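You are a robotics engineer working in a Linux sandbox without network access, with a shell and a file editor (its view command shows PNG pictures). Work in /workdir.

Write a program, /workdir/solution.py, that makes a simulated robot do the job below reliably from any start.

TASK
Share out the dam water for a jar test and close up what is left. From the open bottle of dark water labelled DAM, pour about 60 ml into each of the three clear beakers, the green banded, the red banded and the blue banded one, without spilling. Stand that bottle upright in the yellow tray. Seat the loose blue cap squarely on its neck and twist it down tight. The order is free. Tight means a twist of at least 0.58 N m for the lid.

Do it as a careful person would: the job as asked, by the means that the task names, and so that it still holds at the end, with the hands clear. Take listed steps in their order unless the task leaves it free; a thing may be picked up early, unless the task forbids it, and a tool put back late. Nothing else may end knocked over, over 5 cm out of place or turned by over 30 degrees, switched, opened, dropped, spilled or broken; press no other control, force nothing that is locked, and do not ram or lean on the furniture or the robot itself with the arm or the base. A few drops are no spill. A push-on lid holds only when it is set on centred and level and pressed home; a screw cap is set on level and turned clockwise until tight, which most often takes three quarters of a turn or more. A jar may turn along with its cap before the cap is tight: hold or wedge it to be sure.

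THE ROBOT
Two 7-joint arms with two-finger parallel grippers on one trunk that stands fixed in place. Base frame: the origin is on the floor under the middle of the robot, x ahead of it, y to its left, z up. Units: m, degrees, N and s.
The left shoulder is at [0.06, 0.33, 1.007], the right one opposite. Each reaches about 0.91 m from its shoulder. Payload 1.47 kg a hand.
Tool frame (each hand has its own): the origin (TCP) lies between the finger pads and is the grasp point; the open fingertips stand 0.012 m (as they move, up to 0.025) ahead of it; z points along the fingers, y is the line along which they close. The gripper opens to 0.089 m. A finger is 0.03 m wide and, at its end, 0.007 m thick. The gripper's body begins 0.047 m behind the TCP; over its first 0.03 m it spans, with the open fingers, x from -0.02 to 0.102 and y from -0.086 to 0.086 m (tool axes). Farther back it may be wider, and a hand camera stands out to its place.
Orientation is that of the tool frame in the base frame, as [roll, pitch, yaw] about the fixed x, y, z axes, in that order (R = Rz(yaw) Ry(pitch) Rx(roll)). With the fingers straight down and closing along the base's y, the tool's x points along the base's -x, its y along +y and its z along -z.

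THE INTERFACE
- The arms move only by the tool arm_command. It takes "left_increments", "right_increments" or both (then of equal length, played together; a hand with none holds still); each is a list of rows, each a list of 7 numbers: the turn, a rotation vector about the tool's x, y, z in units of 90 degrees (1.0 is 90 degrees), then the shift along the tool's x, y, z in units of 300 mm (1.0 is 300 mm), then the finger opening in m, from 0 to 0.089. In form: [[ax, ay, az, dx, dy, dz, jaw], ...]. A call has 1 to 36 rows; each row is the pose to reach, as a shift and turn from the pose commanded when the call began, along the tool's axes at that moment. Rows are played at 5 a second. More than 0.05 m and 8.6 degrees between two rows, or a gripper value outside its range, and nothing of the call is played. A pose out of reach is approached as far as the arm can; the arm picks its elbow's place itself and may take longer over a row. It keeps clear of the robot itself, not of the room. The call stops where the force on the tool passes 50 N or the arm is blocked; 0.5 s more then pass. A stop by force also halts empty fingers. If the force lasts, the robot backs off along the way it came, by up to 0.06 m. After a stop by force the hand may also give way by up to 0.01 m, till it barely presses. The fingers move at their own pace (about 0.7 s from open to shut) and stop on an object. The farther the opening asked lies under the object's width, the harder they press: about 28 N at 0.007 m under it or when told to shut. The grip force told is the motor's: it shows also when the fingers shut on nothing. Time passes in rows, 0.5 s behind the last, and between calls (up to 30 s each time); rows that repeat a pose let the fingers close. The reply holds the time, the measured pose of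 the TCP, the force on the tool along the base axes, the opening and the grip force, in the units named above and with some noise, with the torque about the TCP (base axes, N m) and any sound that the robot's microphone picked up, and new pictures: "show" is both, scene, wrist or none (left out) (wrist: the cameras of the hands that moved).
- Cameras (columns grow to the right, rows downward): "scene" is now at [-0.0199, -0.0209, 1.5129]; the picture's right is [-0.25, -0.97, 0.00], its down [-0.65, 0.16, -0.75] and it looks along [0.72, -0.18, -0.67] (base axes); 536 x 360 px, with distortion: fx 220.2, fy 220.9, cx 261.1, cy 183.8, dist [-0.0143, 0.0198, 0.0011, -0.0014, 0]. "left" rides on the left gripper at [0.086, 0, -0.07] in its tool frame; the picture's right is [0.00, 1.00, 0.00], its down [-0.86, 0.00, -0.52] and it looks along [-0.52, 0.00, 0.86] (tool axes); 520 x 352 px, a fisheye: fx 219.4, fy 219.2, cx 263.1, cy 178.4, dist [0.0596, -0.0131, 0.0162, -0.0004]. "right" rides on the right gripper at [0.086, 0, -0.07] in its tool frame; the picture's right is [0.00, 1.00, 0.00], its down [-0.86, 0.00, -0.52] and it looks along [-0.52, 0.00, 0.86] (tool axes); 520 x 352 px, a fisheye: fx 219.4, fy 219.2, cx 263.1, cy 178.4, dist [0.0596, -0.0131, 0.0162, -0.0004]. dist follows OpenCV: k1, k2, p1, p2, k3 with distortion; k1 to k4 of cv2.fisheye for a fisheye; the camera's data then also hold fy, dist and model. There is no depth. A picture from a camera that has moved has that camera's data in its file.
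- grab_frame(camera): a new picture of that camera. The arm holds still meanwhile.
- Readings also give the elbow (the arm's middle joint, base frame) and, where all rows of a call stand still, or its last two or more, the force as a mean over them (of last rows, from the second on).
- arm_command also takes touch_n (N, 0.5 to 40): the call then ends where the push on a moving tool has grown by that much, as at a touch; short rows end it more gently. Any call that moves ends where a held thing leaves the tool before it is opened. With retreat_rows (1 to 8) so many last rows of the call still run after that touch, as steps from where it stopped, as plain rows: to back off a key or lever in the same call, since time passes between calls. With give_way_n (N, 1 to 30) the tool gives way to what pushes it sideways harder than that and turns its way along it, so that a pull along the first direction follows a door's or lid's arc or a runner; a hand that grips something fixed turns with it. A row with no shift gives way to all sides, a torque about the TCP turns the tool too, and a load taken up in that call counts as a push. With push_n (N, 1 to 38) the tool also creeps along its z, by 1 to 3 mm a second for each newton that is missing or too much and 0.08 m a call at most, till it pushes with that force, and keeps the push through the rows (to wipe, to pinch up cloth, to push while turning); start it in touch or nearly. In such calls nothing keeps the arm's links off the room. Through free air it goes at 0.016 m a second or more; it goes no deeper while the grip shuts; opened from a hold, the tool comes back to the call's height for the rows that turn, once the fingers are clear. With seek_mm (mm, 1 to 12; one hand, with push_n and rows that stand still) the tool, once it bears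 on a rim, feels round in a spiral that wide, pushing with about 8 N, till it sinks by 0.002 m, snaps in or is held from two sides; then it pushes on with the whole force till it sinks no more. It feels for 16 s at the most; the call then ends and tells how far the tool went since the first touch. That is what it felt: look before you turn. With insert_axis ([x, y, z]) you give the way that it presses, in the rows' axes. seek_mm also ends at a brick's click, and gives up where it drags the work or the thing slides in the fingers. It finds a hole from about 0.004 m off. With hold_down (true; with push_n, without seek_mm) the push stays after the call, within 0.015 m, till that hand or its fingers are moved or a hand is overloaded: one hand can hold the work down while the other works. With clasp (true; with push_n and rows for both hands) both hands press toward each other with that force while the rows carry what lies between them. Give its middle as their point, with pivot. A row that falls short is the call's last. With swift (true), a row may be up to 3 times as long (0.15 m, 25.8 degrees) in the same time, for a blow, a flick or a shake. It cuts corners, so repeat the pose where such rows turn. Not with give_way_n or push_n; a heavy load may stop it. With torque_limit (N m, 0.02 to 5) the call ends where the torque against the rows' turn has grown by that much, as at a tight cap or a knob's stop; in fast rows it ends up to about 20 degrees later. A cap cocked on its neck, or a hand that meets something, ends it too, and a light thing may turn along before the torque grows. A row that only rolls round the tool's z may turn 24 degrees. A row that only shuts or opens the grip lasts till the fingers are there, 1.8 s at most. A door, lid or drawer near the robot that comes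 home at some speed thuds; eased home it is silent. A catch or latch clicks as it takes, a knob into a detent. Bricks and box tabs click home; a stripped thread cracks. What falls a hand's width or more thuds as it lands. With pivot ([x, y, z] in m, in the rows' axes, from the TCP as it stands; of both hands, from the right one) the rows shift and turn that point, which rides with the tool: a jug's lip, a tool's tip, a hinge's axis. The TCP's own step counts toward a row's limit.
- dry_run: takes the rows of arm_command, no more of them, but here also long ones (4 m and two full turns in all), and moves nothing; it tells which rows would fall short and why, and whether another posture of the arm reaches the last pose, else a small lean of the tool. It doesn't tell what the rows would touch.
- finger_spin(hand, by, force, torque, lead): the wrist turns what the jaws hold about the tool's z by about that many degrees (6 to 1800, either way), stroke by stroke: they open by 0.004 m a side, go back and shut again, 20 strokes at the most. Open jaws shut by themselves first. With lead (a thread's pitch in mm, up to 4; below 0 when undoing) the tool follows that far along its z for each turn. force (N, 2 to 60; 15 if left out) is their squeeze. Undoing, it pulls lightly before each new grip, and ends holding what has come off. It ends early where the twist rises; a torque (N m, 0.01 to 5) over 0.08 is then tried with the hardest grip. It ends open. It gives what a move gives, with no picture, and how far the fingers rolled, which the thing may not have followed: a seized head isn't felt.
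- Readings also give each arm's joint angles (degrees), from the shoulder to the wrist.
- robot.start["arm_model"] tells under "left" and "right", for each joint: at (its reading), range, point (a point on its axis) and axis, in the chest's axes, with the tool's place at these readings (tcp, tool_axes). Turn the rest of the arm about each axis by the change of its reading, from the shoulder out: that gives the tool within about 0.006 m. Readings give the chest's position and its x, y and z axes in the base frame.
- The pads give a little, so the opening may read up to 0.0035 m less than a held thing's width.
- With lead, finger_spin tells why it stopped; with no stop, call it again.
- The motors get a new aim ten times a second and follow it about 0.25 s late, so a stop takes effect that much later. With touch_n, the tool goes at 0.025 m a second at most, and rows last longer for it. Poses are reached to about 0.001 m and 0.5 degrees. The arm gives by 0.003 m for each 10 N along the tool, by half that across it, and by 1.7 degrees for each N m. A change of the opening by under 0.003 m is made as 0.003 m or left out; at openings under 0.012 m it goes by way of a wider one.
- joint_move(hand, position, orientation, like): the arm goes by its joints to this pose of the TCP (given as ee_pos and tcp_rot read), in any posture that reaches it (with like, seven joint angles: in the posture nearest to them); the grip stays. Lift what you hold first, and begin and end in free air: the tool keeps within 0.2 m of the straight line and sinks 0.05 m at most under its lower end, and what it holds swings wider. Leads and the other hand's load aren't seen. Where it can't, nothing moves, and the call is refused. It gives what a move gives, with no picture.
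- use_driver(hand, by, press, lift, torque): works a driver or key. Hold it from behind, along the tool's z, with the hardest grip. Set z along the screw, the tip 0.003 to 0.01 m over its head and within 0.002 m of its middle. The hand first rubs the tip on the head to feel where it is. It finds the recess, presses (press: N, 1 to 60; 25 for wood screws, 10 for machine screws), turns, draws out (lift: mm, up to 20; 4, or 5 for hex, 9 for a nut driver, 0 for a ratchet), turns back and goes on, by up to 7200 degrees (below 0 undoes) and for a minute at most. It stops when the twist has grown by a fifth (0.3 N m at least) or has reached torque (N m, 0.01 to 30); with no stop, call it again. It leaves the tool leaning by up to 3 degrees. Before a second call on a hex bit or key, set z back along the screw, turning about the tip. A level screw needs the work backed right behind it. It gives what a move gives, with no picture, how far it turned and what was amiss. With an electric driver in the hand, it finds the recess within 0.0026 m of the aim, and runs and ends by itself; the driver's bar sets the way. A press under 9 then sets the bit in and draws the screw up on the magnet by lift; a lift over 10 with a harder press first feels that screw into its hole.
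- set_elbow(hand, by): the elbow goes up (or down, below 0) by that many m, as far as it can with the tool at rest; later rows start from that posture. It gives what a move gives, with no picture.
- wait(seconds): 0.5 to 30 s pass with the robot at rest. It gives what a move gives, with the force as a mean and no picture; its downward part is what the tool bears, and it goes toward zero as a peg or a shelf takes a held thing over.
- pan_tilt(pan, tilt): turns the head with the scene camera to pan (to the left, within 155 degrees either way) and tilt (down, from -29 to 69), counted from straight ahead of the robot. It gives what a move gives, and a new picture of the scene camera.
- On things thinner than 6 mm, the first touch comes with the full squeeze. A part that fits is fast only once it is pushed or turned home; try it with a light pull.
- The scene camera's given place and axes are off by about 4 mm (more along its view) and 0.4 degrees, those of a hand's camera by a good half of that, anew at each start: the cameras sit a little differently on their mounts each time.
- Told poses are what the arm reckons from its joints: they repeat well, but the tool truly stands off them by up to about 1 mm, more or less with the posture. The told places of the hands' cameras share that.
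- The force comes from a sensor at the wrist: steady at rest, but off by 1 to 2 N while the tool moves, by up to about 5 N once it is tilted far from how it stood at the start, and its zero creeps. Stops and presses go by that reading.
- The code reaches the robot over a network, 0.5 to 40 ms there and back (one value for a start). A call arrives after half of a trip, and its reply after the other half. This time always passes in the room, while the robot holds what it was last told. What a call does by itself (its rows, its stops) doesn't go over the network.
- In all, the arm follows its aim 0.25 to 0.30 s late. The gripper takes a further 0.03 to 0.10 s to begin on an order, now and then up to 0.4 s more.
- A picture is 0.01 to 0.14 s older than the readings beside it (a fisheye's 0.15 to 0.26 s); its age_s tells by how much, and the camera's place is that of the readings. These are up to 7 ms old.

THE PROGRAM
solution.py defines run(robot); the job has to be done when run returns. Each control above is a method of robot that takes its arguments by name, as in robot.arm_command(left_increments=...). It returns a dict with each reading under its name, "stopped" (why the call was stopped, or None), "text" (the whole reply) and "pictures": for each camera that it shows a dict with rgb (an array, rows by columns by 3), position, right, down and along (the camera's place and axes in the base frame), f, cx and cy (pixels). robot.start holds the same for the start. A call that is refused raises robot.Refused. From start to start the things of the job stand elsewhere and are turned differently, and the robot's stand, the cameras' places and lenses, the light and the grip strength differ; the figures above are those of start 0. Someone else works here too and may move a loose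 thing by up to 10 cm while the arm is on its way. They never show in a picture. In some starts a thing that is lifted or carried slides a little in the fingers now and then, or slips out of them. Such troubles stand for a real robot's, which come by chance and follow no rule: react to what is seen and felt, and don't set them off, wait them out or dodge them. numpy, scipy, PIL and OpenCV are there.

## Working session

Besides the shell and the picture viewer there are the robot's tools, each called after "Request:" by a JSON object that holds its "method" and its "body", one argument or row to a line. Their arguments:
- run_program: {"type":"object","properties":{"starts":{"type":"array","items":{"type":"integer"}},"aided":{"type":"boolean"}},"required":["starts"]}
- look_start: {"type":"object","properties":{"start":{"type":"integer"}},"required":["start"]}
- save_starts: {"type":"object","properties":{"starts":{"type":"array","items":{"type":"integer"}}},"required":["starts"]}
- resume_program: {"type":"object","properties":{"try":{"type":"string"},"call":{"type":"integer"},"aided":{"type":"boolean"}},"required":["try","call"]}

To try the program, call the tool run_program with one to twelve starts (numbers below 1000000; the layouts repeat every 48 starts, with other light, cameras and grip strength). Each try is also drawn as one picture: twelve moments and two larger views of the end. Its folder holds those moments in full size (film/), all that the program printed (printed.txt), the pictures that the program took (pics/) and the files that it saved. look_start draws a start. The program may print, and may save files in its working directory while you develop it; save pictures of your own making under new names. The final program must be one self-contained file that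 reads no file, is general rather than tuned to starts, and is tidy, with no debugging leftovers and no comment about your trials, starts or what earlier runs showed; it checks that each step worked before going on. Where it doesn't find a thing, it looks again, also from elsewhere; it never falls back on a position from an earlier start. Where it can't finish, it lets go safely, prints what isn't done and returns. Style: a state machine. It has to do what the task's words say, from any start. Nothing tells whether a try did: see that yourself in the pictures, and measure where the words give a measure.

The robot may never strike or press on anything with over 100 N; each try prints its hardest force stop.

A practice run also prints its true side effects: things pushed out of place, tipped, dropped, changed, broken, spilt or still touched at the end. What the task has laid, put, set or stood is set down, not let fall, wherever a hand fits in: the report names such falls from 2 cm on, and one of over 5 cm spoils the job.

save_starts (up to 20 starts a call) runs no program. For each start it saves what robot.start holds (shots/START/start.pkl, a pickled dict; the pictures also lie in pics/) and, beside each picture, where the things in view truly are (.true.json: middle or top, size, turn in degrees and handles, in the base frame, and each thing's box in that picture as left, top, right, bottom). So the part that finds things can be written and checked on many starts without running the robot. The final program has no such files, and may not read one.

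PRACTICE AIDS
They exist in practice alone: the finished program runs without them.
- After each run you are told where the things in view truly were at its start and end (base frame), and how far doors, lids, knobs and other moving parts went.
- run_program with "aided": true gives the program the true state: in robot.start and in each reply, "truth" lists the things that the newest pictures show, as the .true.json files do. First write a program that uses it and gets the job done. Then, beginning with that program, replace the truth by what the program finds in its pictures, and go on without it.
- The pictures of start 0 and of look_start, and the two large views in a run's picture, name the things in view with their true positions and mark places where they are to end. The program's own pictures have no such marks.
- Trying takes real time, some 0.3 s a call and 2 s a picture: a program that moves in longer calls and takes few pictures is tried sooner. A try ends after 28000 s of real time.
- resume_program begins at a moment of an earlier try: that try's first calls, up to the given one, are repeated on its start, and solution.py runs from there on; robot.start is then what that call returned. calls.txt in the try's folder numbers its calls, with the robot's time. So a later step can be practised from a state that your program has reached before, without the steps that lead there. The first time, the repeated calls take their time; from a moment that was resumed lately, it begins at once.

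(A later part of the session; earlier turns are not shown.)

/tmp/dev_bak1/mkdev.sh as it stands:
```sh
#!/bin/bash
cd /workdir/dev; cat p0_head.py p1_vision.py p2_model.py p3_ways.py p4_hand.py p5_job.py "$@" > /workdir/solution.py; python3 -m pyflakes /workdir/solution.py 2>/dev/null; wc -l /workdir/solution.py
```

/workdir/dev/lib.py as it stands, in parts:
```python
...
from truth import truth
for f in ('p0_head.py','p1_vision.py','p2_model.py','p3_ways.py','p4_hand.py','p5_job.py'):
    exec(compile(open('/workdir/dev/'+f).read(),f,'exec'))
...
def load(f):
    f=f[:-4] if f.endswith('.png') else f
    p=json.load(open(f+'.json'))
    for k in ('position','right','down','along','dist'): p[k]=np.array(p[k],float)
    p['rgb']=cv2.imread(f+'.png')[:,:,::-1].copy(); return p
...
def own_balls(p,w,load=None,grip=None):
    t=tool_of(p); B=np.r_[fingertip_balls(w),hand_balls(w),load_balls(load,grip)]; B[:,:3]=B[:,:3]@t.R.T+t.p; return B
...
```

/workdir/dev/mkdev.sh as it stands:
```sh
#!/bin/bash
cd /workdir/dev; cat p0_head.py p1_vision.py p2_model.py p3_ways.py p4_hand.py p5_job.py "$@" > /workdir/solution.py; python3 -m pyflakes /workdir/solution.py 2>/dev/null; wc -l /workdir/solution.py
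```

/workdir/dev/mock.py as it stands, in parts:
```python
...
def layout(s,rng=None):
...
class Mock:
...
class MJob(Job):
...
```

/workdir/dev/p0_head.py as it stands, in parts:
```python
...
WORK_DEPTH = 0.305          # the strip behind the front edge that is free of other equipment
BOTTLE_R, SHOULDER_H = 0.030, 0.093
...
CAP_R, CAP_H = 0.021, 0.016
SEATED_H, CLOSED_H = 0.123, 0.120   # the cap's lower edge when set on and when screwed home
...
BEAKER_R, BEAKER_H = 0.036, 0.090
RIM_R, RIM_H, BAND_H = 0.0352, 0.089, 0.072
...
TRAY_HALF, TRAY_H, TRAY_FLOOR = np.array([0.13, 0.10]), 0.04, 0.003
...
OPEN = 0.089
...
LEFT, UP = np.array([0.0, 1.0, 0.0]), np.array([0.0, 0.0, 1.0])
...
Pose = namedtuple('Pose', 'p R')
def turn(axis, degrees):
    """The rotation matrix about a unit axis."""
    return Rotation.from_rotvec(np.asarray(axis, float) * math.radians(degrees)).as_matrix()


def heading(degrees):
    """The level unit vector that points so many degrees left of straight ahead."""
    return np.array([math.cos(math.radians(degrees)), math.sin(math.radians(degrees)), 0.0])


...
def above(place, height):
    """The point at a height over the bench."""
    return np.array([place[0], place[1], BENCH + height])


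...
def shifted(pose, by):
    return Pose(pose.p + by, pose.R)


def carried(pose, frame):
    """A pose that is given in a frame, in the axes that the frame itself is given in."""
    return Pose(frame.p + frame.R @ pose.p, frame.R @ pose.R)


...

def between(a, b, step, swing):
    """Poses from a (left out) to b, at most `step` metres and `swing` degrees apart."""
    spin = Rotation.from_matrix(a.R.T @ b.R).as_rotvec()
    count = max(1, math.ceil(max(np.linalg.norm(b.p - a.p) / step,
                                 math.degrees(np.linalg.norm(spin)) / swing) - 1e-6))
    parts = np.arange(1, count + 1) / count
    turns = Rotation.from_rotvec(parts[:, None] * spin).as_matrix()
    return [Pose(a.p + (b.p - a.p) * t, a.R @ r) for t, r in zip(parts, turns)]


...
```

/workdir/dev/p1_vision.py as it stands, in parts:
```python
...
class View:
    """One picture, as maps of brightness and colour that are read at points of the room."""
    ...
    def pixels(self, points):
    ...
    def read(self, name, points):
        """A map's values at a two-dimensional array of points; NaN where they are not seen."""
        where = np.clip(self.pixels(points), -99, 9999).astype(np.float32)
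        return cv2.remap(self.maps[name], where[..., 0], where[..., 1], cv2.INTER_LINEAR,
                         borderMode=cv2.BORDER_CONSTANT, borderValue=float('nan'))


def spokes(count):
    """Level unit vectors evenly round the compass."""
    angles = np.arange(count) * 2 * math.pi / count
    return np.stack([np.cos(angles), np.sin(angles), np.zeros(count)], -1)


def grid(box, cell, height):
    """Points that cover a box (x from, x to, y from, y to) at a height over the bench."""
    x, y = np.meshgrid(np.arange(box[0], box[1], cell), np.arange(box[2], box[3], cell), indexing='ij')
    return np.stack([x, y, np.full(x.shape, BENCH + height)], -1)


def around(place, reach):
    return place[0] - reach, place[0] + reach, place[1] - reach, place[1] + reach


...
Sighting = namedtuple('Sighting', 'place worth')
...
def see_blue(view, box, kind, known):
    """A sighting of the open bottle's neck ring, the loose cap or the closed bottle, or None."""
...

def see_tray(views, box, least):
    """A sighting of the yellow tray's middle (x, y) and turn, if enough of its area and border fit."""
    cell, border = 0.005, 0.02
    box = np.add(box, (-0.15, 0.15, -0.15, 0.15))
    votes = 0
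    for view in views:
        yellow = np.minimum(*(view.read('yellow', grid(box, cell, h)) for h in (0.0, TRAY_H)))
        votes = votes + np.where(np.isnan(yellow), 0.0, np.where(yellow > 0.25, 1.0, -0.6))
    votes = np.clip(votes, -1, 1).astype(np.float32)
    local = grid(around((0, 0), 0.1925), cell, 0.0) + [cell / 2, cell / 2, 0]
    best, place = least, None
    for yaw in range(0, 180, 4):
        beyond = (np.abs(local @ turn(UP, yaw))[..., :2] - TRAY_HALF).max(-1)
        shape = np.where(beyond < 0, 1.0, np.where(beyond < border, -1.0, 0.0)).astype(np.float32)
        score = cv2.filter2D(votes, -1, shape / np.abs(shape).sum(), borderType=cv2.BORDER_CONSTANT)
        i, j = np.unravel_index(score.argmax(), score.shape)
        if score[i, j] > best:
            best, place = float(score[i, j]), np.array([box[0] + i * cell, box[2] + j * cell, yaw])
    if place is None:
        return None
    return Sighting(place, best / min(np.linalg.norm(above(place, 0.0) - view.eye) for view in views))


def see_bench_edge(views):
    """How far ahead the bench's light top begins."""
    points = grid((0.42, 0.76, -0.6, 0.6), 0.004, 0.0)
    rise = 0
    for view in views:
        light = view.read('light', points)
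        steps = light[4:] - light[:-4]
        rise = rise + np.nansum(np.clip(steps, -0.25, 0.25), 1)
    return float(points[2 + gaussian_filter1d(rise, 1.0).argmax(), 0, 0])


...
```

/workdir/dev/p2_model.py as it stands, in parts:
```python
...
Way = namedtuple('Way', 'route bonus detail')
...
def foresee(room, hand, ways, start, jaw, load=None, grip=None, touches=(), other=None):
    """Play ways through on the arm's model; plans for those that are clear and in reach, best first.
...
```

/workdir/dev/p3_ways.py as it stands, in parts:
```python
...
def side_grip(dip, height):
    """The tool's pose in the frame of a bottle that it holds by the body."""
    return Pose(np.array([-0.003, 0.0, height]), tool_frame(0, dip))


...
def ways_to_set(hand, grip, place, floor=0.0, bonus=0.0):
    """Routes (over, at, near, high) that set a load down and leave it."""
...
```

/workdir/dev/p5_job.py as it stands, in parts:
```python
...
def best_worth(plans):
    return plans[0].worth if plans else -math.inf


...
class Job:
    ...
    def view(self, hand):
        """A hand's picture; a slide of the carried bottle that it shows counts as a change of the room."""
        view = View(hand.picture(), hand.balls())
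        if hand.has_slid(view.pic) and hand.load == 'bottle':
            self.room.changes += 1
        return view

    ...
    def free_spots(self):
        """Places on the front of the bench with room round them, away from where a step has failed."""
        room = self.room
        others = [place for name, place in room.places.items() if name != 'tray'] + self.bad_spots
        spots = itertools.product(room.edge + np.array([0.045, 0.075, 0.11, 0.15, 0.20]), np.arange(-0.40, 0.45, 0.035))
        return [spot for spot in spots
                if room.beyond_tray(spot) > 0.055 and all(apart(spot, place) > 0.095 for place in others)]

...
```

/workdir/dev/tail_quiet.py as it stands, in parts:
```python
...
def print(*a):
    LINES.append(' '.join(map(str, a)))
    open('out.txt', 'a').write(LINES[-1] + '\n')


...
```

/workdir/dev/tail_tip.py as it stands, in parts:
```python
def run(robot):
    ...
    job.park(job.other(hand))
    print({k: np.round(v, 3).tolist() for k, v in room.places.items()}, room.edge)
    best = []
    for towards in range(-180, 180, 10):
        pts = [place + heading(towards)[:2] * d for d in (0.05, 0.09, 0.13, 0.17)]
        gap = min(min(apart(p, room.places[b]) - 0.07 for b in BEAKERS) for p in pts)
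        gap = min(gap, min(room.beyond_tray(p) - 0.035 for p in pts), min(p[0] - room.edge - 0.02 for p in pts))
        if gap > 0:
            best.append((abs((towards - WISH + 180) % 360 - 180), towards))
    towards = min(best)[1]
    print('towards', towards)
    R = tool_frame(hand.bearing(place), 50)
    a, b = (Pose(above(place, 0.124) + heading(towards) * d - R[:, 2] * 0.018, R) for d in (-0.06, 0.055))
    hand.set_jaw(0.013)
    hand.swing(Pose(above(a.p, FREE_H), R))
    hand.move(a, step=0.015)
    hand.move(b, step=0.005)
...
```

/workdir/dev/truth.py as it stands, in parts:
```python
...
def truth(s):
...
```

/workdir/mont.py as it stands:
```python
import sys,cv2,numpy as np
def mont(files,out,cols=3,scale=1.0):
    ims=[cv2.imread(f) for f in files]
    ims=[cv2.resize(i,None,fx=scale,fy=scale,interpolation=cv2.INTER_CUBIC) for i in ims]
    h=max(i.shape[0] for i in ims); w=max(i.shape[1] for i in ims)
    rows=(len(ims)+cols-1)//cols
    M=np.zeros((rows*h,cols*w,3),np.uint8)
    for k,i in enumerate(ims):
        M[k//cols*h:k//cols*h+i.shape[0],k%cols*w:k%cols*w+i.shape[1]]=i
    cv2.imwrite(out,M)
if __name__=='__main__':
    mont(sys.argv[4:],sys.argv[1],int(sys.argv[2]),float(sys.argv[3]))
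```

Request:
{"method": "resume_program", "body": {
  "try": "029_start3035",
  "call": 181
}}

```text
start 3035: the program ran to its end; ended at 378 s after 26 calls; force stops 0; side effects: bottle dam tipped; picture: runs/031_start3035/film.png
truly, at the start (base frame, m): sample bottle middle [0.784, 0.282, 0.946], turned -147.0 degrees; green banded beaker middle [0.594, -0.029, 0.925], turned -155.0 degrees; red banded beaker middle [0.758, -0.348, 0.925], turned -77.0 degrees; blue banded beaker middle [0.731, -0.093, 0.925], turned -155.0 degrees; yellow fittings tray top [0.715, 0.497, 0.883], turned -172.0 degrees
truly, at the end (base frame, m): sample bottle middle [0.685, 0.272, 0.91], turned -93.0 degrees; green banded beaker middle [0.594, -0.029, 0.925], turned -155.0 degrees; red banded beaker middle [0.758, -0.348, 0.925], turned -77.0 degrees; blue banded beaker middle [0.731, -0.093, 0.925], turned -155.0 degrees; yellow fittings tray top [0.715, 0.497, 0.883], turned -172.0 degrees
truly, parts that move: vials drawer slides from 0 (shut) to 368 (open) mm: 0 at the start, 0 to 0 on the way, 0 at the end; electrode arm slides from 0 (shut) to 90 (open) mm: 0.1 at the start, 0.1 to 0.1 on the way, 0.1 at the end; ball valve handle turns from 0 (shut) to 90 (open) degrees: -0 at the start, -0 to -0 on the way, -0 at the end; dosing pump dose dial turns from 0 (shut) to 120 (open) degrees: -0 at the start, -0 to -0 on the way, -0 at the end; elbows drawer slides from 0 (shut) to 368 (open) mm: 0 at the start, 0 to 0 on the way, 0 at the end; left glassware cupboard door turns from 0 (shut) to 100 (open) degrees: 0 at the start, 0 to 0 on the way, 0 at the end; acidity meter read button slides from 0 (shut) to 3 (open) mm: -0 at the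 start, -0 to -0 on the way, -0 at the end
{'red': [0.756, -0.345], 'blue': [0.729, -0.09], 'green': [0.593, -0.027], 'bottle': [0.589, 0.301], 'tray': [0.713, 0.5, 8.0]} 0.548
towards 0
```

```bash
cd /workdir/dev; sed -i 's/abs((towards - WISH + 180)/abs((towards - [-30, 30, 90, -90, -60, 60, 170][int(1000 * robot.start["left_ee_pos"][0] + 1000 * place[1]) % 7] + 180)/' tail_tip.py; ./mkdev.sh tail_tip.py; cd ../runs/031_start3035/pics; ls *.png; python3 /workdir/mont.py /tmp/a.png 3 1.0 $(ls *.png | tail -6)
```

```text
1621 /workdir/solution.py
217_right.png
218_left.png
231_right.png
232_left.png
235_right.png
236_left.png
239_left.png
241_left.png
```

View /tmp/a.png

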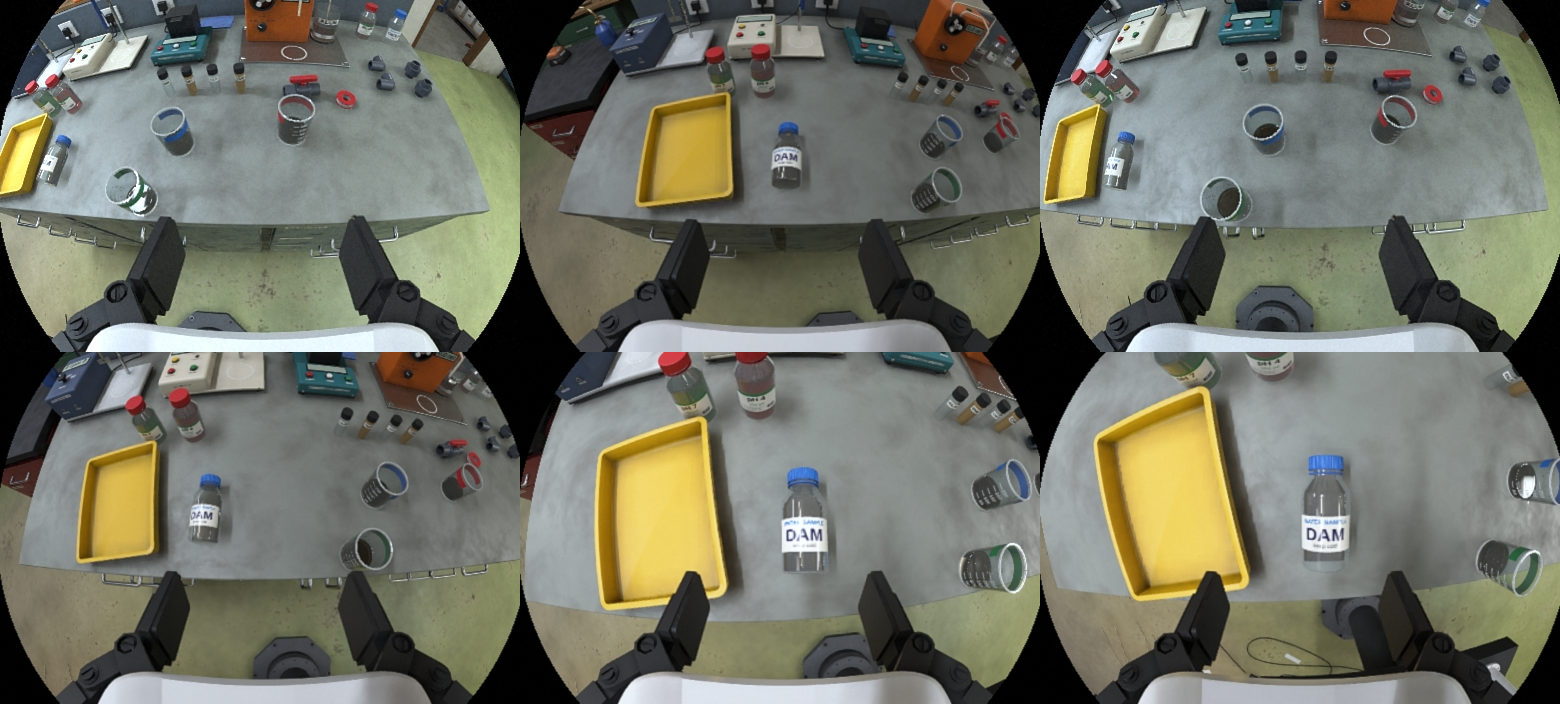

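Request:
{"method": "resume_program", "body": {
  "try": "029_start3039",
  "call": 164
}}

```text
start 3039: the program ran to its end; ended at 340 s after 26 calls; force stops 0; side effects: bottle dam tipped; picture: runs/032_start3039/film.png
truly, at the start (base frame, m): sample bottle middle [0.761, 0.007, 0.946], turned 173.0 degrees; green banded beaker middle [0.749, -0.125, 0.925], turned -48.0 degrees; red banded beaker middle [0.828, -0.276, 0.925], turned -134.0 degrees; blue banded beaker middle [0.664, -0.353, 0.925], turned 23.0 degrees; yellow fittings tray top [0.7, 0.219, 0.883], turned -109.0 degrees
truly, at the end (base frame, m): sample bottle middle [0.709, -0.292, 0.91], turned -130.0 degrees; green banded beaker middle [0.749, -0.125, 0.925], turned -48.0 degrees; red banded beaker middle [0.828, -0.276, 0.925], turned -134.0 degrees; blue banded beaker middle [0.664, -0.353, 0.925], turned 23.0 degrees; yellow fittings tray top [0.7, 0.219, 0.883], turned -109.0 degrees
truly, parts that move: ball valve handle turns from 0 (shut) to 90 (open) degrees: -0 at the start, -0 to -0 on the way, -0 at the end; pump rollers turns from 0 (shut) to 360 (open) degrees: -0 at the start, -0 to -0 on the way, -0 at the end; dosing pump dose dial turns from 0 (shut) to 120 (open) degrees: -0 at the start, -0 to -0 on the way, -0 at the end; elbows drawer slides from 0 (shut) to 368 (open) mm: 0 at the start, 0 to 0 on the way, 0 at the end
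{'blue': [0.666, -0.348], 'red': [0.829, -0.271], 'green': [0.747, -0.124], 'bottle': [0.645, -0.218], 'tray': [0.705, 0.225, 72.0]} 0.6000000000000001
towards -40
```

Request:
{"method": "resume_program", "body": {
  "try": "029_start3041",
  "call": 157
}}

```text
start 3041: the program ran to its end; ended at 339 s after 26 calls; force stops 0; side effects: bottle dam tipped; picture: runs/033_start3041/film.png
truly, at the start (base frame, m): sample bottle middle [0.79, 0.139, 0.946], turned 45.0 degrees; green banded beaker middle [0.764, -0.007, 0.925], turned -85.0 degrees; red banded beaker middle [0.754, -0.247, 0.925], turned -157.0 degrees; blue banded beaker middle [0.719, -0.148, 0.925], turned -176.0 degrees; yellow fittings tray top [0.665, 0.556, 0.883], turned 7.0 degrees
truly, at the end (base frame, m): sample bottle middle [0.631, 0.18, 0.91], turned 175.0 degrees; green banded beaker middle [0.764, -0.007, 0.925], turned -85.0 degrees; red banded beaker middle [0.754, -0.247, 0.925], turned -157.0 degrees; blue banded beaker middle [0.719, -0.148, 0.925], turned -176.0 degrees; yellow fittings tray top [0.665, 0.556, 0.883], turned 7.0 degrees; fittings tray middle [0.665, 0.556, 0.9], turned 7.0 degrees
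truly, parts that move: turbidity meter lid turns from 0 (shut) to 100 (open) degrees: -0 at the start, -0 to -0 on the way, -0 at the end; electrode arm slides from 0 (shut) to 90 (open) mm: 0.1 at the start, 0.1 to 0.1 on the way, 0.1 at the end; ball valve handle turns from 0 (shut) to 90 (open) degrees: -0 at the start, -0 to -0 on the way, -0 at the end; elbows drawer slides from 0 (shut) to 368 (open) mm: 0 at the start, 0 to 0 on the way, 0 at the end; dosing pump dose dial turns from 0 (shut) to 120 (open) degrees: -0 at the start, -0 to -0 on the way, -0 at the end; left glassware cupboard door turns from 0 (shut) to 100 (open) degrees: 0 at the start, 0 to 0 on the way, 0 at the end
{'red': [0.752, -0.248], 'blue': [0.721, -0.15], 'green': [0.766, -0.008], 'bottle': [0.598, 0.088], 'tray': [0.672, 0.555, 4.0]} 0.552
towards 90
```

Request:
{"method": "resume_program", "body": {
  "try": "029_start3042",
  "call": 153
}}

```text
start 3042: the program ran to its end; ended at 324 s after 26 calls; force stops 0; side effects: bottle dam tipped; picture: runs/034_start3042/film.png
truly, at the start (base frame, m): sample bottle middle [0.725, 0.144, 0.946], turned 99.0 degrees; green banded beaker middle [0.767, -0.158, 0.925], turned 108.0 degrees; red banded beaker middle [0.706, -0.272, 0.925], turned -61.0 degrees; blue banded beaker middle [0.704, -0.059, 0.925], turned -7.0 degrees; yellow fittings tray top [0.723, 0.426, 0.883], turned -32.0 degrees
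truly, at the end (base frame, m): sample bottle middle [0.68, 0.225, 0.91], turned 80.0 degrees; green banded beaker middle [0.767, -0.158, 0.925], turned 108.0 degrees; red banded beaker middle [0.706, -0.272, 0.925], turned -61.0 degrees; blue banded beaker middle [0.704, -0.059, 0.925], turned -7.0 degrees; yellow fittings tray top [0.723, 0.426, 0.883], turned -32.0 degrees
truly, parts that move: electrode arm slides from 0 (shut) to 90 (open) mm: 0.1 at the start, 0.1 to 0.1 on the way, 0.1 at the end; ball valve handle turns from 0 (shut) to 90 (open) degrees: -0 at the start, -0 to -0 on the way, -0 at the end; turbidity meter lid turns from 0 (shut) to 100 (open) degrees: -0 at the start, -0 to -0 on the way, -0 at the end; elbows drawer slides from 0 (shut) to 368 (open) mm: 0 at the start, 0 to 0 on the way, 0 at the end; vials drawer slides from 0 (shut) to 368 (open) mm: 0 at the start, 0 to 0 on the way, 0 at the end
{'red': [0.709, -0.271], 'green': [0.771, -0.157], 'blue': [0.7, -0.052], 'bottle': [0.591, 0.265], 'tray': [0.727, 0.425, 148.0]} 0.552
towards -10
```

Request:
{"method": "resume_program", "body": {
  "try": "029_start3044",
  "call": 153
}}

```text
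start 3044: the program ran to its end; ended at 320 s after 26 calls; force stops 0; side effects: bottle dam tipped; picture: runs/035_start3044/film.png
truly, at the start (base frame, m): sample bottle middle [0.728, -0.18, 0.946], turned -74.0 degrees; green banded beaker middle [0.82, -0.211, 0.925], turned 0.0 degrees; red banded beaker middle [0.678, -0.439, 0.925], turned 160.0 degrees; blue banded beaker middle [0.744, -0.323, 0.925], turned 152.0 degrees; yellow fittings tray top [0.763, 0.113, 0.883], turned 6.0 degrees
truly, at the end (base frame, m): sample bottle middle [0.72, -0.246, 0.91], turned -53.0 degrees; green banded beaker middle [0.82, -0.211, 0.925], turned 0.0 degrees; red banded beaker middle [0.678, -0.439, 0.925], turned 160.0 degrees; blue banded beaker middle [0.744, -0.323, 0.925], turned 151.0 degrees; yellow fittings tray top [0.763, 0.113, 0.883], turned 6.0 degrees
truly, parts that move: ball valve handle turns from 0 (shut) to 90 (open) degrees: -0 at the start, -0 to -0 on the way, -0 at the end; elbows drawer slides from 0 (shut) to 368 (open) mm: 0 at the start, 0 to 0 on the way, 0 at the end
{'blue': [0.748, -0.319], 'green': [0.813, -0.211], 'red': [0.681, -0.437], 'bottle': [0.644, -0.292], 'tray': [0.766, 0.115, 4.0]} 0.5960000000000001
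towards 50
```

```bash
cd /workdir/dev; cat > t_fall.py <<'E'
from lib import *
CASES={'029_start3038':([.658,.055],.548),'031_start3035':([.685,.272],.548),'032_start3039':([.709,-.292],.6),'033_start3041':([.631,.18],.552),'034_start3042':([.68,.225],.552),'035_start3044':([.72,-.246],.596)}
def pics(run):
    F=sorted(glob.glob(f'../runs/{run}/pics/*.png'))
    return F[-54:-50]+F[-50:-48] if run.startswith('029') else F[-6:]
if __name__=='__main__':
    rows=[]
    for run,(mid,edge) in CASES.items():
        row=[]
        for f in pics(run):
            p=load(f); v=View(p); g=grid(around(mid,.13),.001,BOTTLE_R)[::-1,::-1]
            w=np.clip(v.pixels(g),-99,9999).astype(np.float32)
            row.append(cv2.remap(p['rgb'][:,:,::-1].copy(),w[...,0],w[...,1],cv2.INTER_LINEAR)[:260,:260])
        rows.append(np.hstack(row))
    cv2.imwrite('/tmp/a.png',np.vstack(rows))
E
python3 t_fall.py
```

```text
(no output)
```

View /tmp/a.png

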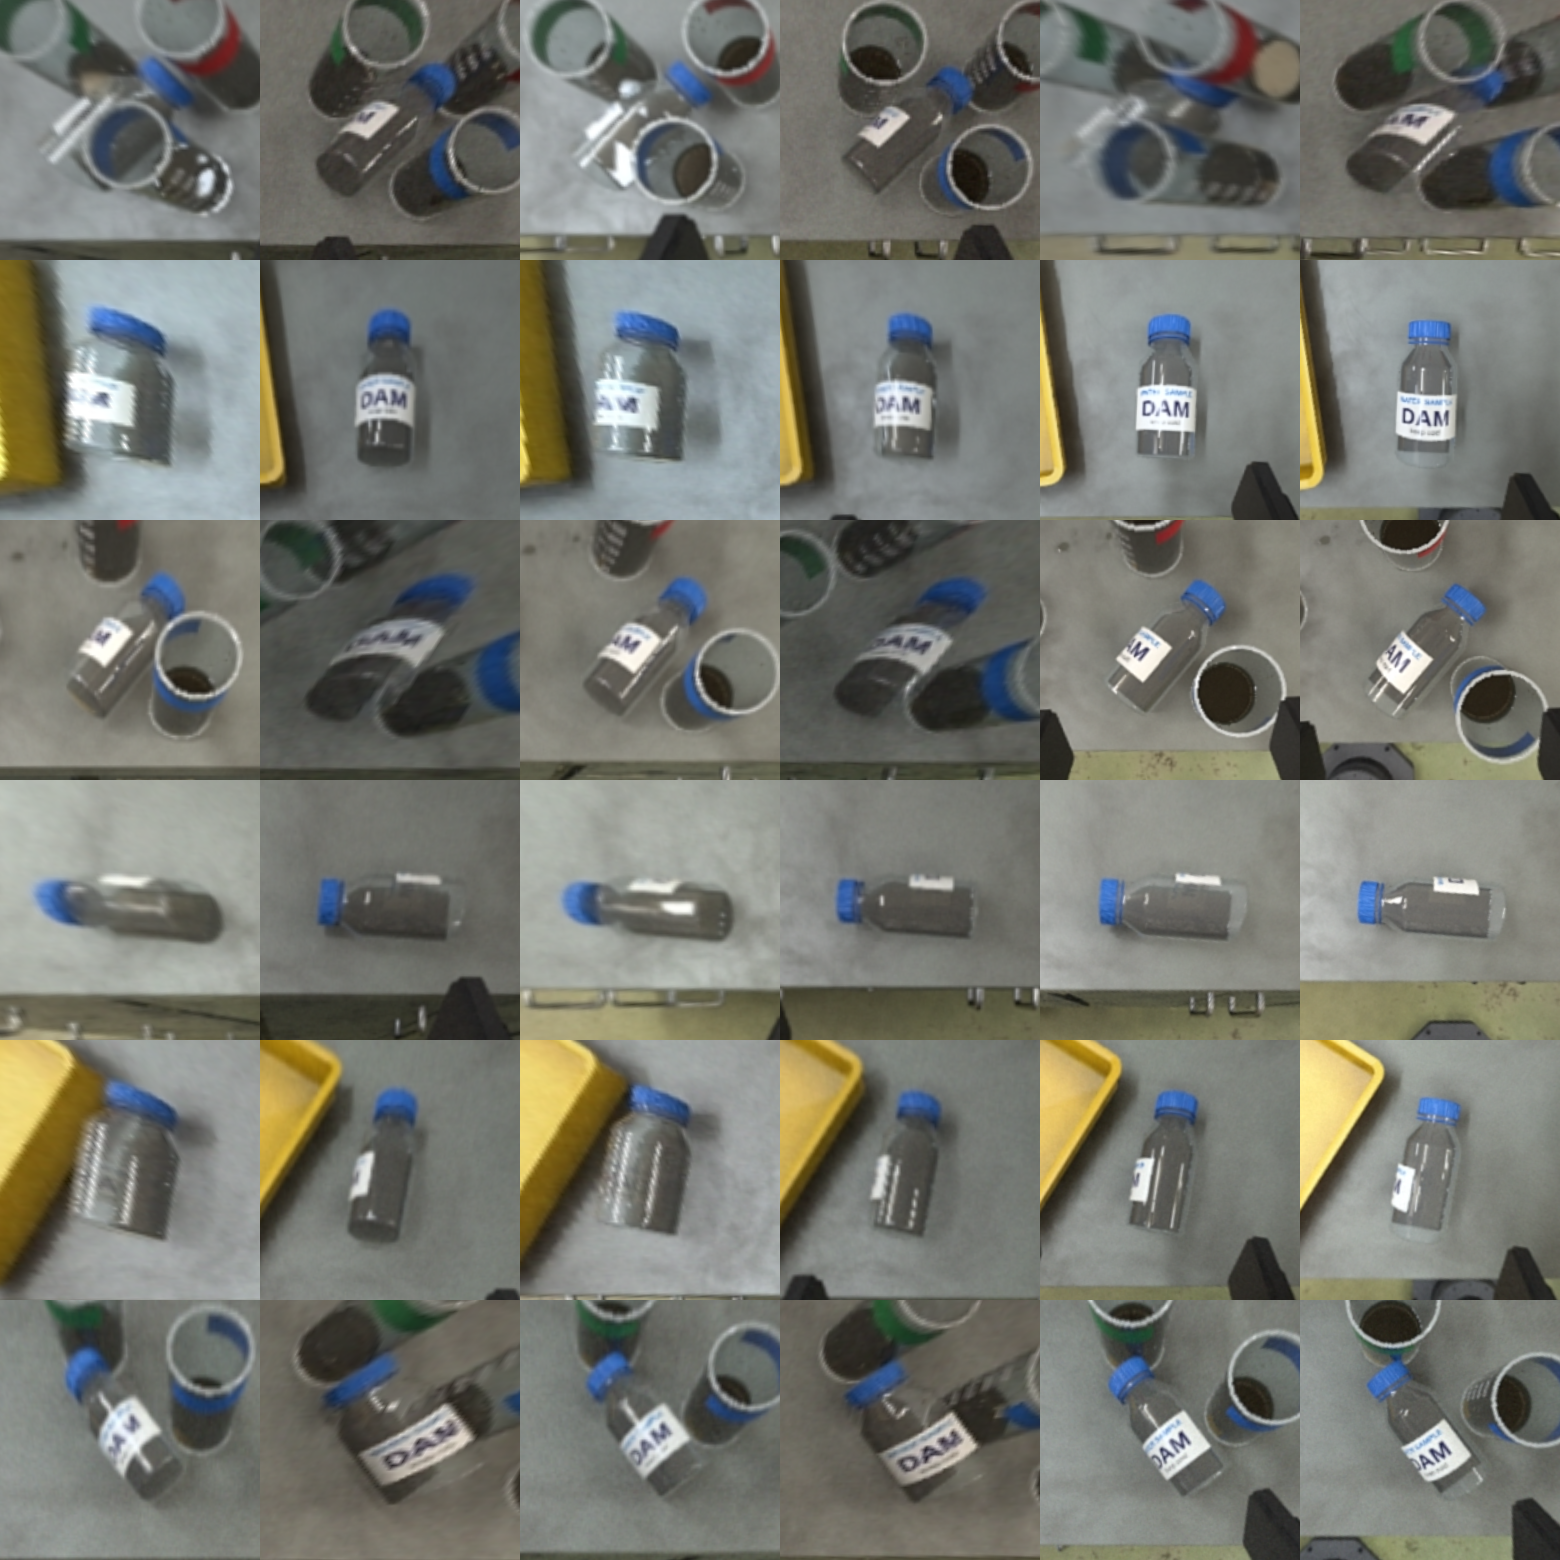

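```bash
cd /workdir/dev; cat > t_fall2.py <<'E'
from t_fall import *
def see_fallen(views, box):
    points = grid(box, 0.002, BOTTLE_R)
    blue = sum(np.nan_to_num(view.read('blue', points)) > 0.15 for view in views) / len(views)
    blue = cv2.GaussianBlur(blue ** 2, (0, 0), 4)
    cap = points[np.unravel_index(blue.argmax(), blue.shape)]
    fan = cap + spokes(180) * np.arange(0.03, 0.12, 0.005)[:, None, None]
    light = np.array([view.read('light', fan) - np.nanmedian(view.read('light', fan)) for view in views])
    covered = np.nanmedian(np.minimum(np.abs(light), 0.2), 0)
    prof=gaussian_filter1d(np.nan_to_num(covered).mean(0), 5, mode='wrap')
    return cap, 2*prof.argmax()-180, blue.max(), prof
import warnings; warnings.simplefilter('ignore')
for run,(mid,edge) in CASES.items():
    P=[load(f) for f in pics(run)]; V=[View(p,own_balls(p,.089)) for p in P]
    for name,vs in (('2',V[:2]),('4',V[:4]),('6',V),('c',V[4:])):
        cap,yaw,b,prof=see_fallen(vs,(edge,edge+WORK_DEPTH,-.8,.8)); d=cap[:2]-mid
        print(run,name,cap[:2],'dist %.3f true %.0f'%(np.hypot(*d),math.degrees(math.atan2(d[1],d[0]))),'yaw',yaw,'blue %.2f'%b,'prof %.3f med %.3f'%(prof.max(),np.median(prof)))
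E
python3 t_fall2.py
```

```text
029_start3038 2 [0.7   0.012] dist 0.060 true -46 yaw -54 blue 0.86 prof 0.166 med 0.147
029_start3038 4 [0.702 0.014] dist 0.060 true -43 yaw -164 blue 0.86 prof 0.183 med 0.154
029_start3038 6 [0.696 0.008] dist 0.060 true -51 yaw -172 blue 0.76 prof 0.186 med 0.159
029_start3038 c [0.694 0.004] dist 0.062 true -55 yaw -176 blue 0.67 prof 0.177 med 0.154
031_start3035 2 [0.748 0.276] dist 0.063 true 4 yaw 14 blue 0.90 prof 0.186 med 0.096
031_start3035 4 [0.748 0.276] dist 0.063 true 4 yaw 12 blue 0.90 prof 0.196 med 0.096
031_start3035 6 [0.746 0.274] dist 0.061 true 2 yaw 8 blue 0.86 prof 0.197 med 0.079
031_start3035 c [0.744 0.272] dist 0.059 true 0 yaw 6 blue 0.84 prof 0.184 med 0.072
032_start3039 2 [ 0.768 -0.33 ] dist 0.070 true -33 yaw 2 blue 0.88 prof 0.173 med 0.115
032_start3039 4 [ 0.766 -0.33 ] dist 0.069 true -34 yaw -34 blue 0.89 prof 0.183 med 0.109
032_start3039 6 [ 0.764 -0.326] dist 0.065 true -32 yaw -34 blue 0.81 prof 0.185 med 0.124
032_start3039 c [ 0.756 -0.328] dist 0.059 true -37 yaw -38 blue 0.86 prof 0.173 med 0.123
033_start3041 2 [0.632 0.242] dist 0.062 true 89 yaw 84 blue 0.84 prof 0.194 med 0.066
033_start3041 4 [0.634 0.242] dist 0.062 true 87 yaw 86 blue 0.85 prof 0.196 med 0.064
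033_start3041 6 [0.634 0.242] dist 0.062 true 87 yaw 86 blue 0.83 prof 0.197 med 0.086
033_start3041 c [0.638 0.24 ] dist 0.060 true 83 yaw 80 blue 0.87 prof 0.193 med 0.102
034_start3042 2 [0.748 0.218] dist 0.068 true -6 yaw 4 blue 0.91 prof 0.182 med 0.098
034_start3042 4 [0.746 0.216] dist 0.067 true -8 yaw 0 blue 0.90 prof 0.190 med 0.102
034_start3042 6 [0.744 0.216] dist 0.065 true -8 yaw -4 blue 0.85 prof 0.193 med 0.087
034_start3042 c [ 0.706 -0.064] dist 0.290 true -85 yaw 132 blue 0.90 prof 0.179 med 0.098
035_start3044 2 [ 0.762 -0.198] dist 0.064 true 49 yaw 42 blue 0.63 prof 0.182 med 0.117
035_start3044 4 [ 0.762 -0.198] dist 0.064 true 49 yaw 42 blue 0.66 prof 0.193 med 0.107
035_start3044 6 [ 0.764 -0.2  ] dist 0.064 true 46 yaw 44 blue 0.70 prof 0.195 med 0.131
035_start3044 c [ 0.772 -0.206] dist 0.066 true 38 yaw 40 blue 0.89 prof 0.186 med 0.137
```

```bash
cd /workdir/dev; cat > t_fall3.py <<'E'
from mock import *
def lying(cap,yaw): 
    R=turn(UP,yaw)@turn(LEFT,90); return Pose(above(cap,BOTTLE_R)-R[:,2]*0.127,R)
CASES={3038:([.70,.012],-48),3035:([.746,.273],0),3039:([.758,-.328],-37),3041:([.636,.241],85),3042:([.742,.217],-7),3044:([.768,-.204],41)}
for s,(cap,yaw) in CASES.items():
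    S,T,edge=layout(s); r=Mock(S,T,edge); j=r.job=MJob(r); j.room.edge=edge
    j.room.places={k:v for k,v in T.items() if k not in('bottle','cap')}
    F=lying(cap,yaw); print('==',s)
    for hand in j.hands:
        ok=[]
        for dip,h,roll in itertools.product((30,15,0,-15,-30,-45),(0.02,0.04,0.06,0.08),(-12,0,12)):
            g=side_grip(dip,h); at=carried(g,Pose(F.p,F.R@turn(UP,roll)))
            w=Way([shifted(at,UP*.17),at],0,None)
            p=foresee(j.room,hand,[w],'there',0.076)
            if p: ok.append((round(p[0].worth,1),dip,h,roll))
        print(hand.name,sorted(ok)[::-1][:6],len(ok))
    if s==3038:
      for dip in (0,-15,-30,-45):
        for h in (.02,.04,.06,.08):
            g=side_grip(dip,h); hand=j.hands[1]
            ways=[w for sp in j.free_spots() if sp[0]<edge+.08 and sp[1]>0 for w in ways_to_set(hand,g,sp)]
            print('set',dip,h,round(best_worth(foresee(j.room,hand,ways,'there',OPEN,'bottle',g,('bottle',))),1),end='; ')
        print()
E
time python3 t_fall3.py
```

```text
== 3038
right [(np.float64(-6.6), -15, 0.02, 12), (np.float64(-8.9), -30, 0.02, 12)] 2
left [(np.float64(-4.6), -15, 0.02, 12), (np.float64(-5.0), -15, 0.02, 0), (np.float64(-5.0), -15, 0.02, -12), (np.float64(-5.1), 0, 0.02, 0), (np.float64(-6.0), 0, 0.02, 12), (np.float64(-7.0), -30, 0.02, 12)] 9
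set 0 0.02 -inf; set 0 0.04 -1.0; set 0 0.06 -0.2; set 0 0.08 -0.1; 
set -15 0.02 -inf; set -15 0.04 -inf; set -15 0.06 -1.4; set -15 0.08 -0.5; 
set -30 0.02 -inf; set -30 0.04 -inf; set -30 0.06 -inf; set -30 0.08 -2.3; 
set -45 0.02 -inf; set -45 0.04 -inf; set -45 0.06 -inf; set -45 0.08 -inf; 
== 3035
right [] 0
left [(np.float64(-0.1), 0, 0.04, 0), (np.float64(-0.1), 0, 0.02, 0), (np.float64(-0.1), -15, 0.08, 0), (np.float64(-0.1), -15, 0.06, 0), (np.float64(-0.1), -15, 0.04, 0), (np.float64(-0.1), -15, 0.02, 0)] 45
== 3039
right [(np.float64(-4.1), -15, 0.02, 12)] 1
left [] 0
== 3041
right [(np.float64(-0.2), -45, 0.08, 0), (np.float64(-0.2), -45, 0.06, 0), (np.float64(-0.2), -45, 0.04, 0), (np.float64(-0.2), -45, 0.02, 0), (np.float64(-0.3), -30, 0.06, -12), (np.float64(-0.3), -30, 0.04, -12)] 18
left [(np.float64(-0.1), 30, 0.08, 0), (np.float64(-0.1), 30, 0.06, 0), (np.float64(-0.1), 30, 0.04, 0), (np.float64(-0.1), 30, 0.02, 0), (np.float64(-0.1), 15, 0.08, 0), (np.float64(-0.1), 15, 0.06, 0)] 56
== 3042
right [(np.float64(-1.7), -45, 0.02, 12)] 1
left [(np.float64(-0.1), 0, 0.04, 0), (np.float64(-0.1), 0, 0.02, 0), (np.float64(-0.1), -15, 0.06, 0), (np.float64(-0.1), -15, 0.04, 0), (np.float64(-0.1), -15, 0.02, 0), (np.float64(-0.1), -30, 0.04, 0)] 45
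== 3044
right [] 0
left [] 0
real	0m7.316s
user	0m7.281s
sys	0m0.028s
```

```bash
cd /workdir/dev; python3 - <<'E'
def sub(f,a,b):
    s=open(f).read(); assert s.count(a)==1,(f,a,s.count(a)); open(f,'w').write(s.replace(a,b))
s=open('p1_vision.py').read()
a=s.index('def see_tray('); b=s.index('def see_bench_edge(')
s=s[:a]+'''def match_oblong(votes, box, cell, half, border):
    """The middle (x, y) and turn of the oblong that best fits a grid's votes for and against it, and how well."""
    reach = math.ceil(np.linalg.norm(half + border) / cell)
    local = grid(around((0, 0), (reach + 0.25) * cell), cell, 0.0) + [cell / 4, cell / 4, 0]
    fits = []
    for yaw in range(0, 180, 3):
        beyond = (np.abs(local @ turn(UP, yaw))[..., :2] - half).max(-1)
        shape = np.where(beyond < 0, 1.0, np.where(beyond < border, -1.0, 0.0))
        score = cv2.filter2D(votes, -1, shape / np.abs(shape).sum(), borderType=cv2.BORDER_CONSTANT)
        i, j = np.unravel_index(score.argmax(), score.shape)
        fits.append((np.array([box[0] + i * cell, box[2] + j * cell, yaw]), float(score[i, j])))
    return max(fits, key=lambda fit: fit[1])


def see_tray(views, box, least):
    """A sighting of the yellow tray's middle (x, y) and turn, if enough of its area and border fit."""
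    cell, box, votes = 0.005, np.add(box, (-0.15, 0.15, -0.15, 0.15)), 0
    for view in views:
        yellow = np.minimum(*(view.read('yellow', grid(box, cell, h)) for h in (0.0, TRAY_H)))
        votes = votes + np.where(np.isnan(yellow), 0.0, np.where(yellow > 0.25, 1.0, -0.6))
    place, score = match_oblong(np.clip(votes, -1, 1).astype(np.float32), box, cell, TRAY_HALF, 0.02)
    distance = min(np.linalg.norm(above(place, 0.0) - view.eye) for view in views)
    return Sighting(place, score / distance) if score > least else None


def see_fallen_cap(views, box, cell):
    """The middle (x, y) and turn of the cap of a bottle that lies on its side, or None."""
    blues = np.array([view.read('blue', grid(box, cell, BOTTLE_R)) for view in views])
    votes = np.where(blues > 0.15, 1.0, -1.0).mean(0)
    place, score = match_oblong(votes, box, cell, np.array([0.0105, CAP_R]), 0.008)
    return place if score > LEAST else None
LEAST=-1

def body_contrast(view, frame):
    """How much the brightness varies across a bottle that is thought to lie in a frame."""
    along, across = np.meshgrid(np.arange(0.01, SHOULDER_H, 0.004), np.arange(-0.04, 0.041, 0.002), indexing='ij')
    light = view.read('light', frame.p + np.stack([0 * along, across, along], -1) @ frame.R.T)
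    return float(np.median(np.nan_to_num(light.std(1))))


'''+s[b:]
open('p1_vision.py','w').write(s)
sub('p0_head.py','''def between(a, b''','''def lying(place, yaw):
    """The frame of the closed bottle on its side, its cap at a place and pointing along a heading."""
    return Pose(above(place, BOTTLE_R) - heading(yaw) * (CLOSED_H + 0.006), turn(UP, yaw) @ turn(LEFT, 90))


def between(a, b''')
E
cat > t_fall4.py <<'E'
from t_fall import *
import lib
def sc(views,box,cell):
    blues = np.array([view.read('blue', grid(box, cell, BOTTLE_R)) for view in views])
    votes = np.where(blues > 0.15, 1.0, -1.0).mean(0)
    return match_oblong(votes, box, cell, np.array([0.0105, CAP_R]), 0.008)
for run,(mid,edge) in CASES.items():
    P=[load(f) for f in pics(run)]; V=[View(p,own_balls(p,.089)) for p in P]
    t=time.time(); pl,s=sc(V if run[:3]=='029' else V[:4],(edge,edge+WORK_DEPTH,-.8,.8),.002); t=time.time()-t
    v=V[3] if run[:3]=='029' else V[5]
    p2,s2=sc([v],around(pl,.045),.001); d=p2[:2]-mid
    print(run,pl,'%.2f (%.1fs)'%(s,t),p2,'%.2f'%s2,'dist %.3f true %.0f'%(np.hypot(*d),math.degrees(math.atan2(d[1],d[0]))%360),'eye off',(v.eye-above(p2,0)).round(2),[round(body_contrast(v,lying(p2,p2[2]+k)),3) for k in (0,180)])
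for run in sorted(glob.glob('../runs/029*')):
    F=[f for f in sorted(glob.glob(run+'/pics/*.png')) if '/000_' not in f]; edge=json.load(open('edges.json'))[str(int(run[-4:])%48)]['edge']
    for name,G in (('first',F[:2]),('last',F[-2:])):
        V=[View(p,own_balls(p,.089)) for p in map(load,G)]; print(run[-4:],name,'%.2f'%sc(V,(edge,edge+WORK_DEPTH,-.8,.8),.002)[1],end='; ')
E
python3 t_fall4.py
```

```text
029_start3038 [  0.698   0.01  135.   ] 0.50 (0.3s) [  0.702   0.011 150.   ] 0.60 dist 0.062 true 315 eye off [-0.16  0.15  0.43] [0.235, 0.23]
031_start3035 [  0.748   0.27  156.   ] 0.51 (0.3s) [0.741 0.273 0.   ] 0.81 dist 0.056 true 1 eye off [-0.03  0.03  0.3 ] [0.242, 0.019]
032_start3039 [ 0.768 -0.324 24.   ] 0.53 (0.3s) [  0.754  -0.326 138.   ] 0.78 dist 0.056 true 323 eye off [-0.01  0.03  0.3 ] [0.054, 0.326]
033_start3041 [ 0.638  0.24  90.   ] 0.60 (0.3s) [ 0.638  0.239 84.   ] 0.80 dist 0.059 true 83 eye off [-0.03 -0.03  0.29] [0.242, 0.031]
034_start3042 [ 0.748  0.222 30.   ] 0.49 (0.3s) [  0.738   0.216 174.   ] 0.82 dist 0.059 true 351 eye off [-0.02  0.03  0.3 ] [0.027, 0.228]
035_start3044 [ 0.762 -0.192 93.   ] 0.42 (0.3s) [ 0.769 -0.206 30.   ] 0.68 dist 0.063 true 39 eye off [-0.04  0.01  0.3 ] [0.269, 0.293]
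3035 first 0.52; 3035 last 0.46; 3036 first 0.49; 3036 last 0.38; 3037 first 0.47; 3037 last 0.42; 3038 first 0.52; 3038 last 0.53; 3039 first 0.52; 3039 last 0.39; 3040 first 0.62; 3040 last 0.59; 3041 first 0.48; 3041 last 0.46; 3042 first 0.43; 3042 last 0.44; 3043 first 0.52; 3043 last 0.46; 3044 first 0.47; 3044 last 0.47; 3045 first 0.53; 3045 last 0.53; 3046 first 0.70; 3046 last 0.40; 
```

```bash
cd /workdir/dev; python3 - <<'E'
def sub(f,a,b):
    s=open(f).read(); assert s.count(a)==1,(f,a,s.count(a)); open(f,'w').write(s.replace(a,b))
sub('p1_vision.py','''    """The middle (x, y) and turn of the cap of a bottle that lies on its side, or None."""
    blues = np.array([view.read('blue', grid(box, cell, BOTTLE_R)) for view in views])
    votes = np.where(blues > 0.15, 1.0, -1.0).mean(0)
    place, score = match_oblong(votes, box, cell, np.array([0.0105, CAP_R]), 0.008)
    return place if score > LEAST else None
LEAST=-1
''','''    """The middle (x, y) and turn of the blue oblong that most views show of a lying bottle's cap, or None."""
    share = np.mean([view.read('blue', grid(box, cell, BOTTLE_R)) > 0.15 for view in views], 0)
    place, score = match_oblong(np.where(share > 0.55, 1.0, -1.0), box, cell, np.array([0.0105, CAP_R]), 0.008)
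    return place if score > 0.45 else None

''')
E
cat > t_fall4.py <<'E'
from t_fall import *
def sc(views,box,cell):
    share = np.mean([view.read('blue', grid(box, cell, BOTTLE_R)) > 0.15 for view in views], 0)
    return match_oblong(np.where(share > 0.55, 1.0, -1.0), box, cell, np.array([0.0105, CAP_R]), 0.008)
for run,(mid,edge) in CASES.items():
    P=[load(f) for f in pics(run)]; V=[View(p,own_balls(p,.089)) for p in P]; box=(edge,edge+WORK_DEPTH,-.8,.8)
    print(run,*['%s %.2f'%sc(vs,box,.002) for vs in (V[:2],V[:4],V)],[see_blue(v,box,'closed',{}) for v in V])
for run in sorted(glob.glob('../runs/029*')):
    F=[f for f in sorted(glob.glob(run+'/pics/*.png')) if '/000_' not in f]; edge=json.load(open('edges.json'))[str(int(run[-4:])%48)]['edge']
    V=[View(p,own_balls(p,.089)) for p in map(load,F[-2:])]; print(run[-4:],'%.2f'%sc(V,(edge,edge+WORK_DEPTH,-.8,.8),.002)[1],end='; ')
E
python3 t_fall4.py
```

```text
029_start3038 [  0.702   0.014 135.   ] 0.86 [  0.7     0.012 129.   ] 0.79 [  0.7     0.012 135.   ] 0.82 [None, None, None, None, None, None]
031_start3035 [  0.748   0.272 162.   ] 0.77 [0.746 0.274 0.   ] 0.71 [  0.746   0.272 165.   ] 0.72 [None, None, None, None, None, None]
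032_start3039 [  0.766  -0.326 177.   ] 0.76 [  0.762  -0.336 120.   ] 0.67 [  0.76   -0.336 102.   ] 0.72 [None, None, None, None, None, None]
033_start3041 [ 0.636  0.242 96.   ] 0.78 [ 0.638  0.242 90.   ] 0.83 [ 0.638  0.24  90.   ] 0.84 [None, None, None, None, None, None]
034_start3042 [  0.746   0.218 162.   ] 0.75 [  0.744   0.216 162.   ] 0.72 [0.744 0.216 0.   ] 0.70 [None, None, None, None, None, None]
035_start3044 [ 0.766 -0.204 45.   ] 0.57 [ 0.766 -0.204 45.   ] 0.64 [ 0.768 -0.202 45.   ] 0.64 [None, None, None, None, None, None]
3035 0.22; 3036 0.22; 3037 0.54; 3038 0.65; 3039 0.26; 3040 0.57; 3041 0.22; 3042 0.23; 3043 0.24; 3044 0.23; 3045 0.69; 3046 0.40; 
```

```bash
cd /workdir/dev; python3 - <<'E'
def sub(f,a,b):
    s=open(f).read(); assert s.count(a)==1,(f,a,s.count(a)); open(f,'w').write(s.replace(a,b))
s=open('p1_vision.py').read()
a=s.index('def see_fallen_cap('); b=s.index('def body_contrast(')
s=s[:a]+'''def see_fallen_cap(pictures, box, cell, blue_beaker):
    """The middle (x, y) and turn of the blue oblong that the cap of a lying bottle shows, or None."""
    band = [(*above(blue_beaker, BAND_H), BEAKER_R + 0.006)]
    blues = np.array([View(picture, band).read('blue', grid(box, cell, BOTTLE_R)) for picture in pictures])
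    votes = np.where((blues > 0.15).sum(0) > 0.55 * np.isfinite(blues).sum(0), 1.0, -1.0)
    place, score = match_oblong(votes, box, cell, np.array([0.0105, CAP_R]), 0.008)
    return place if score > 0.45 else None


'''+s[b:]
open('p1_vision.py','w').write(s)
E
cat > t_fall4.py <<'E'
from t_fall import *
def sc(pictures,box,cell,blue_beaker):
    band = [(*above(blue_beaker, BAND_H), BEAKER_R + 0.006)]
    blues = np.array([View(picture, band).read('blue', grid(box, cell, BOTTLE_R)) for picture in pictures])
    votes = np.where((blues > 0.15).sum(0) > 0.55 * np.isfinite(blues).sum(0), 1.0, -1.0)
    return match_oblong(votes, box, cell, np.array([0.0105, CAP_R]), 0.008)
for run,(mid,edge) in CASES.items():
    P=[load(f) for f in pics(run)]; box=(edge,edge+WORK_DEPTH,-.8,.8); b=truth(int(run[-4:])%48)['blue']
    print(run,*['%s %.2f'%sc(vs,box,.002,b) for vs in (P[:2],P[:4],P)],'| %s %.2f'%sc(P[5:] if run[:3]!='029' else P[3:4],around(sc(P,box,.002,b)[0],.045),.001,b))
for run in sorted(glob.glob('../runs/029*')):
    F=[f for f in sorted(glob.glob(run+'/pics/*.png')) if '/000_' not in f]; edge=json.load(open('edges.json'))[str(int(run[-4:])%48)]['edge']
    print(run[-4:],'%.2f'%sc([*map(load,F[-2:])],(edge,edge+WORK_DEPTH,-.8,.8),.002,truth(int(run[-4:])%48)['blue'])[1],end='; ')
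E
python3 t_fall4.py
```

```text
029_start3038 [  0.702   0.014 135.   ] 0.86 [  0.7     0.012 129.   ] 0.79 [  0.7     0.012 135.   ] 0.82 | [  0.702   0.011 150.   ] 0.60
031_start3035 [  0.748   0.272 162.   ] 0.77 [0.746 0.274 0.   ] 0.71 [  0.746   0.272 165.   ] 0.72 | [0.741 0.273 0.   ] 0.81
032_start3039 [  0.766  -0.326 177.   ] 0.76 [  0.762  -0.336 120.   ] 0.67 [  0.76   -0.336 102.   ] 0.71 | [  0.754  -0.326 138.   ] 0.78
033_start3041 [ 0.636  0.242 96.   ] 0.78 [ 0.638  0.242 90.   ] 0.83 [ 0.638  0.24  90.   ] 0.84 | [ 0.638  0.239 84.   ] 0.80
034_start3042 [  0.746   0.218 162.   ] 0.75 [  0.744   0.216 162.   ] 0.72 [0.744 0.216 0.   ] 0.70 | [  0.738   0.216 174.   ] 0.82
035_start3044 [ 0.766 -0.204 45.   ] 0.57 [ 0.766 -0.204 45.   ] 0.64 [ 0.768 -0.202 45.   ] 0.64 | [ 0.769 -0.206 30.   ] 0.69
3035 0.59; 3036 0.22; 3037 0.65; 3038 0.65; 3039 0.22; 3040 0.49; 3041 0.49; 3042 0.22; 3043 0.22; 3044 0.22; 3045 0.74; 3046 0.40; 
```

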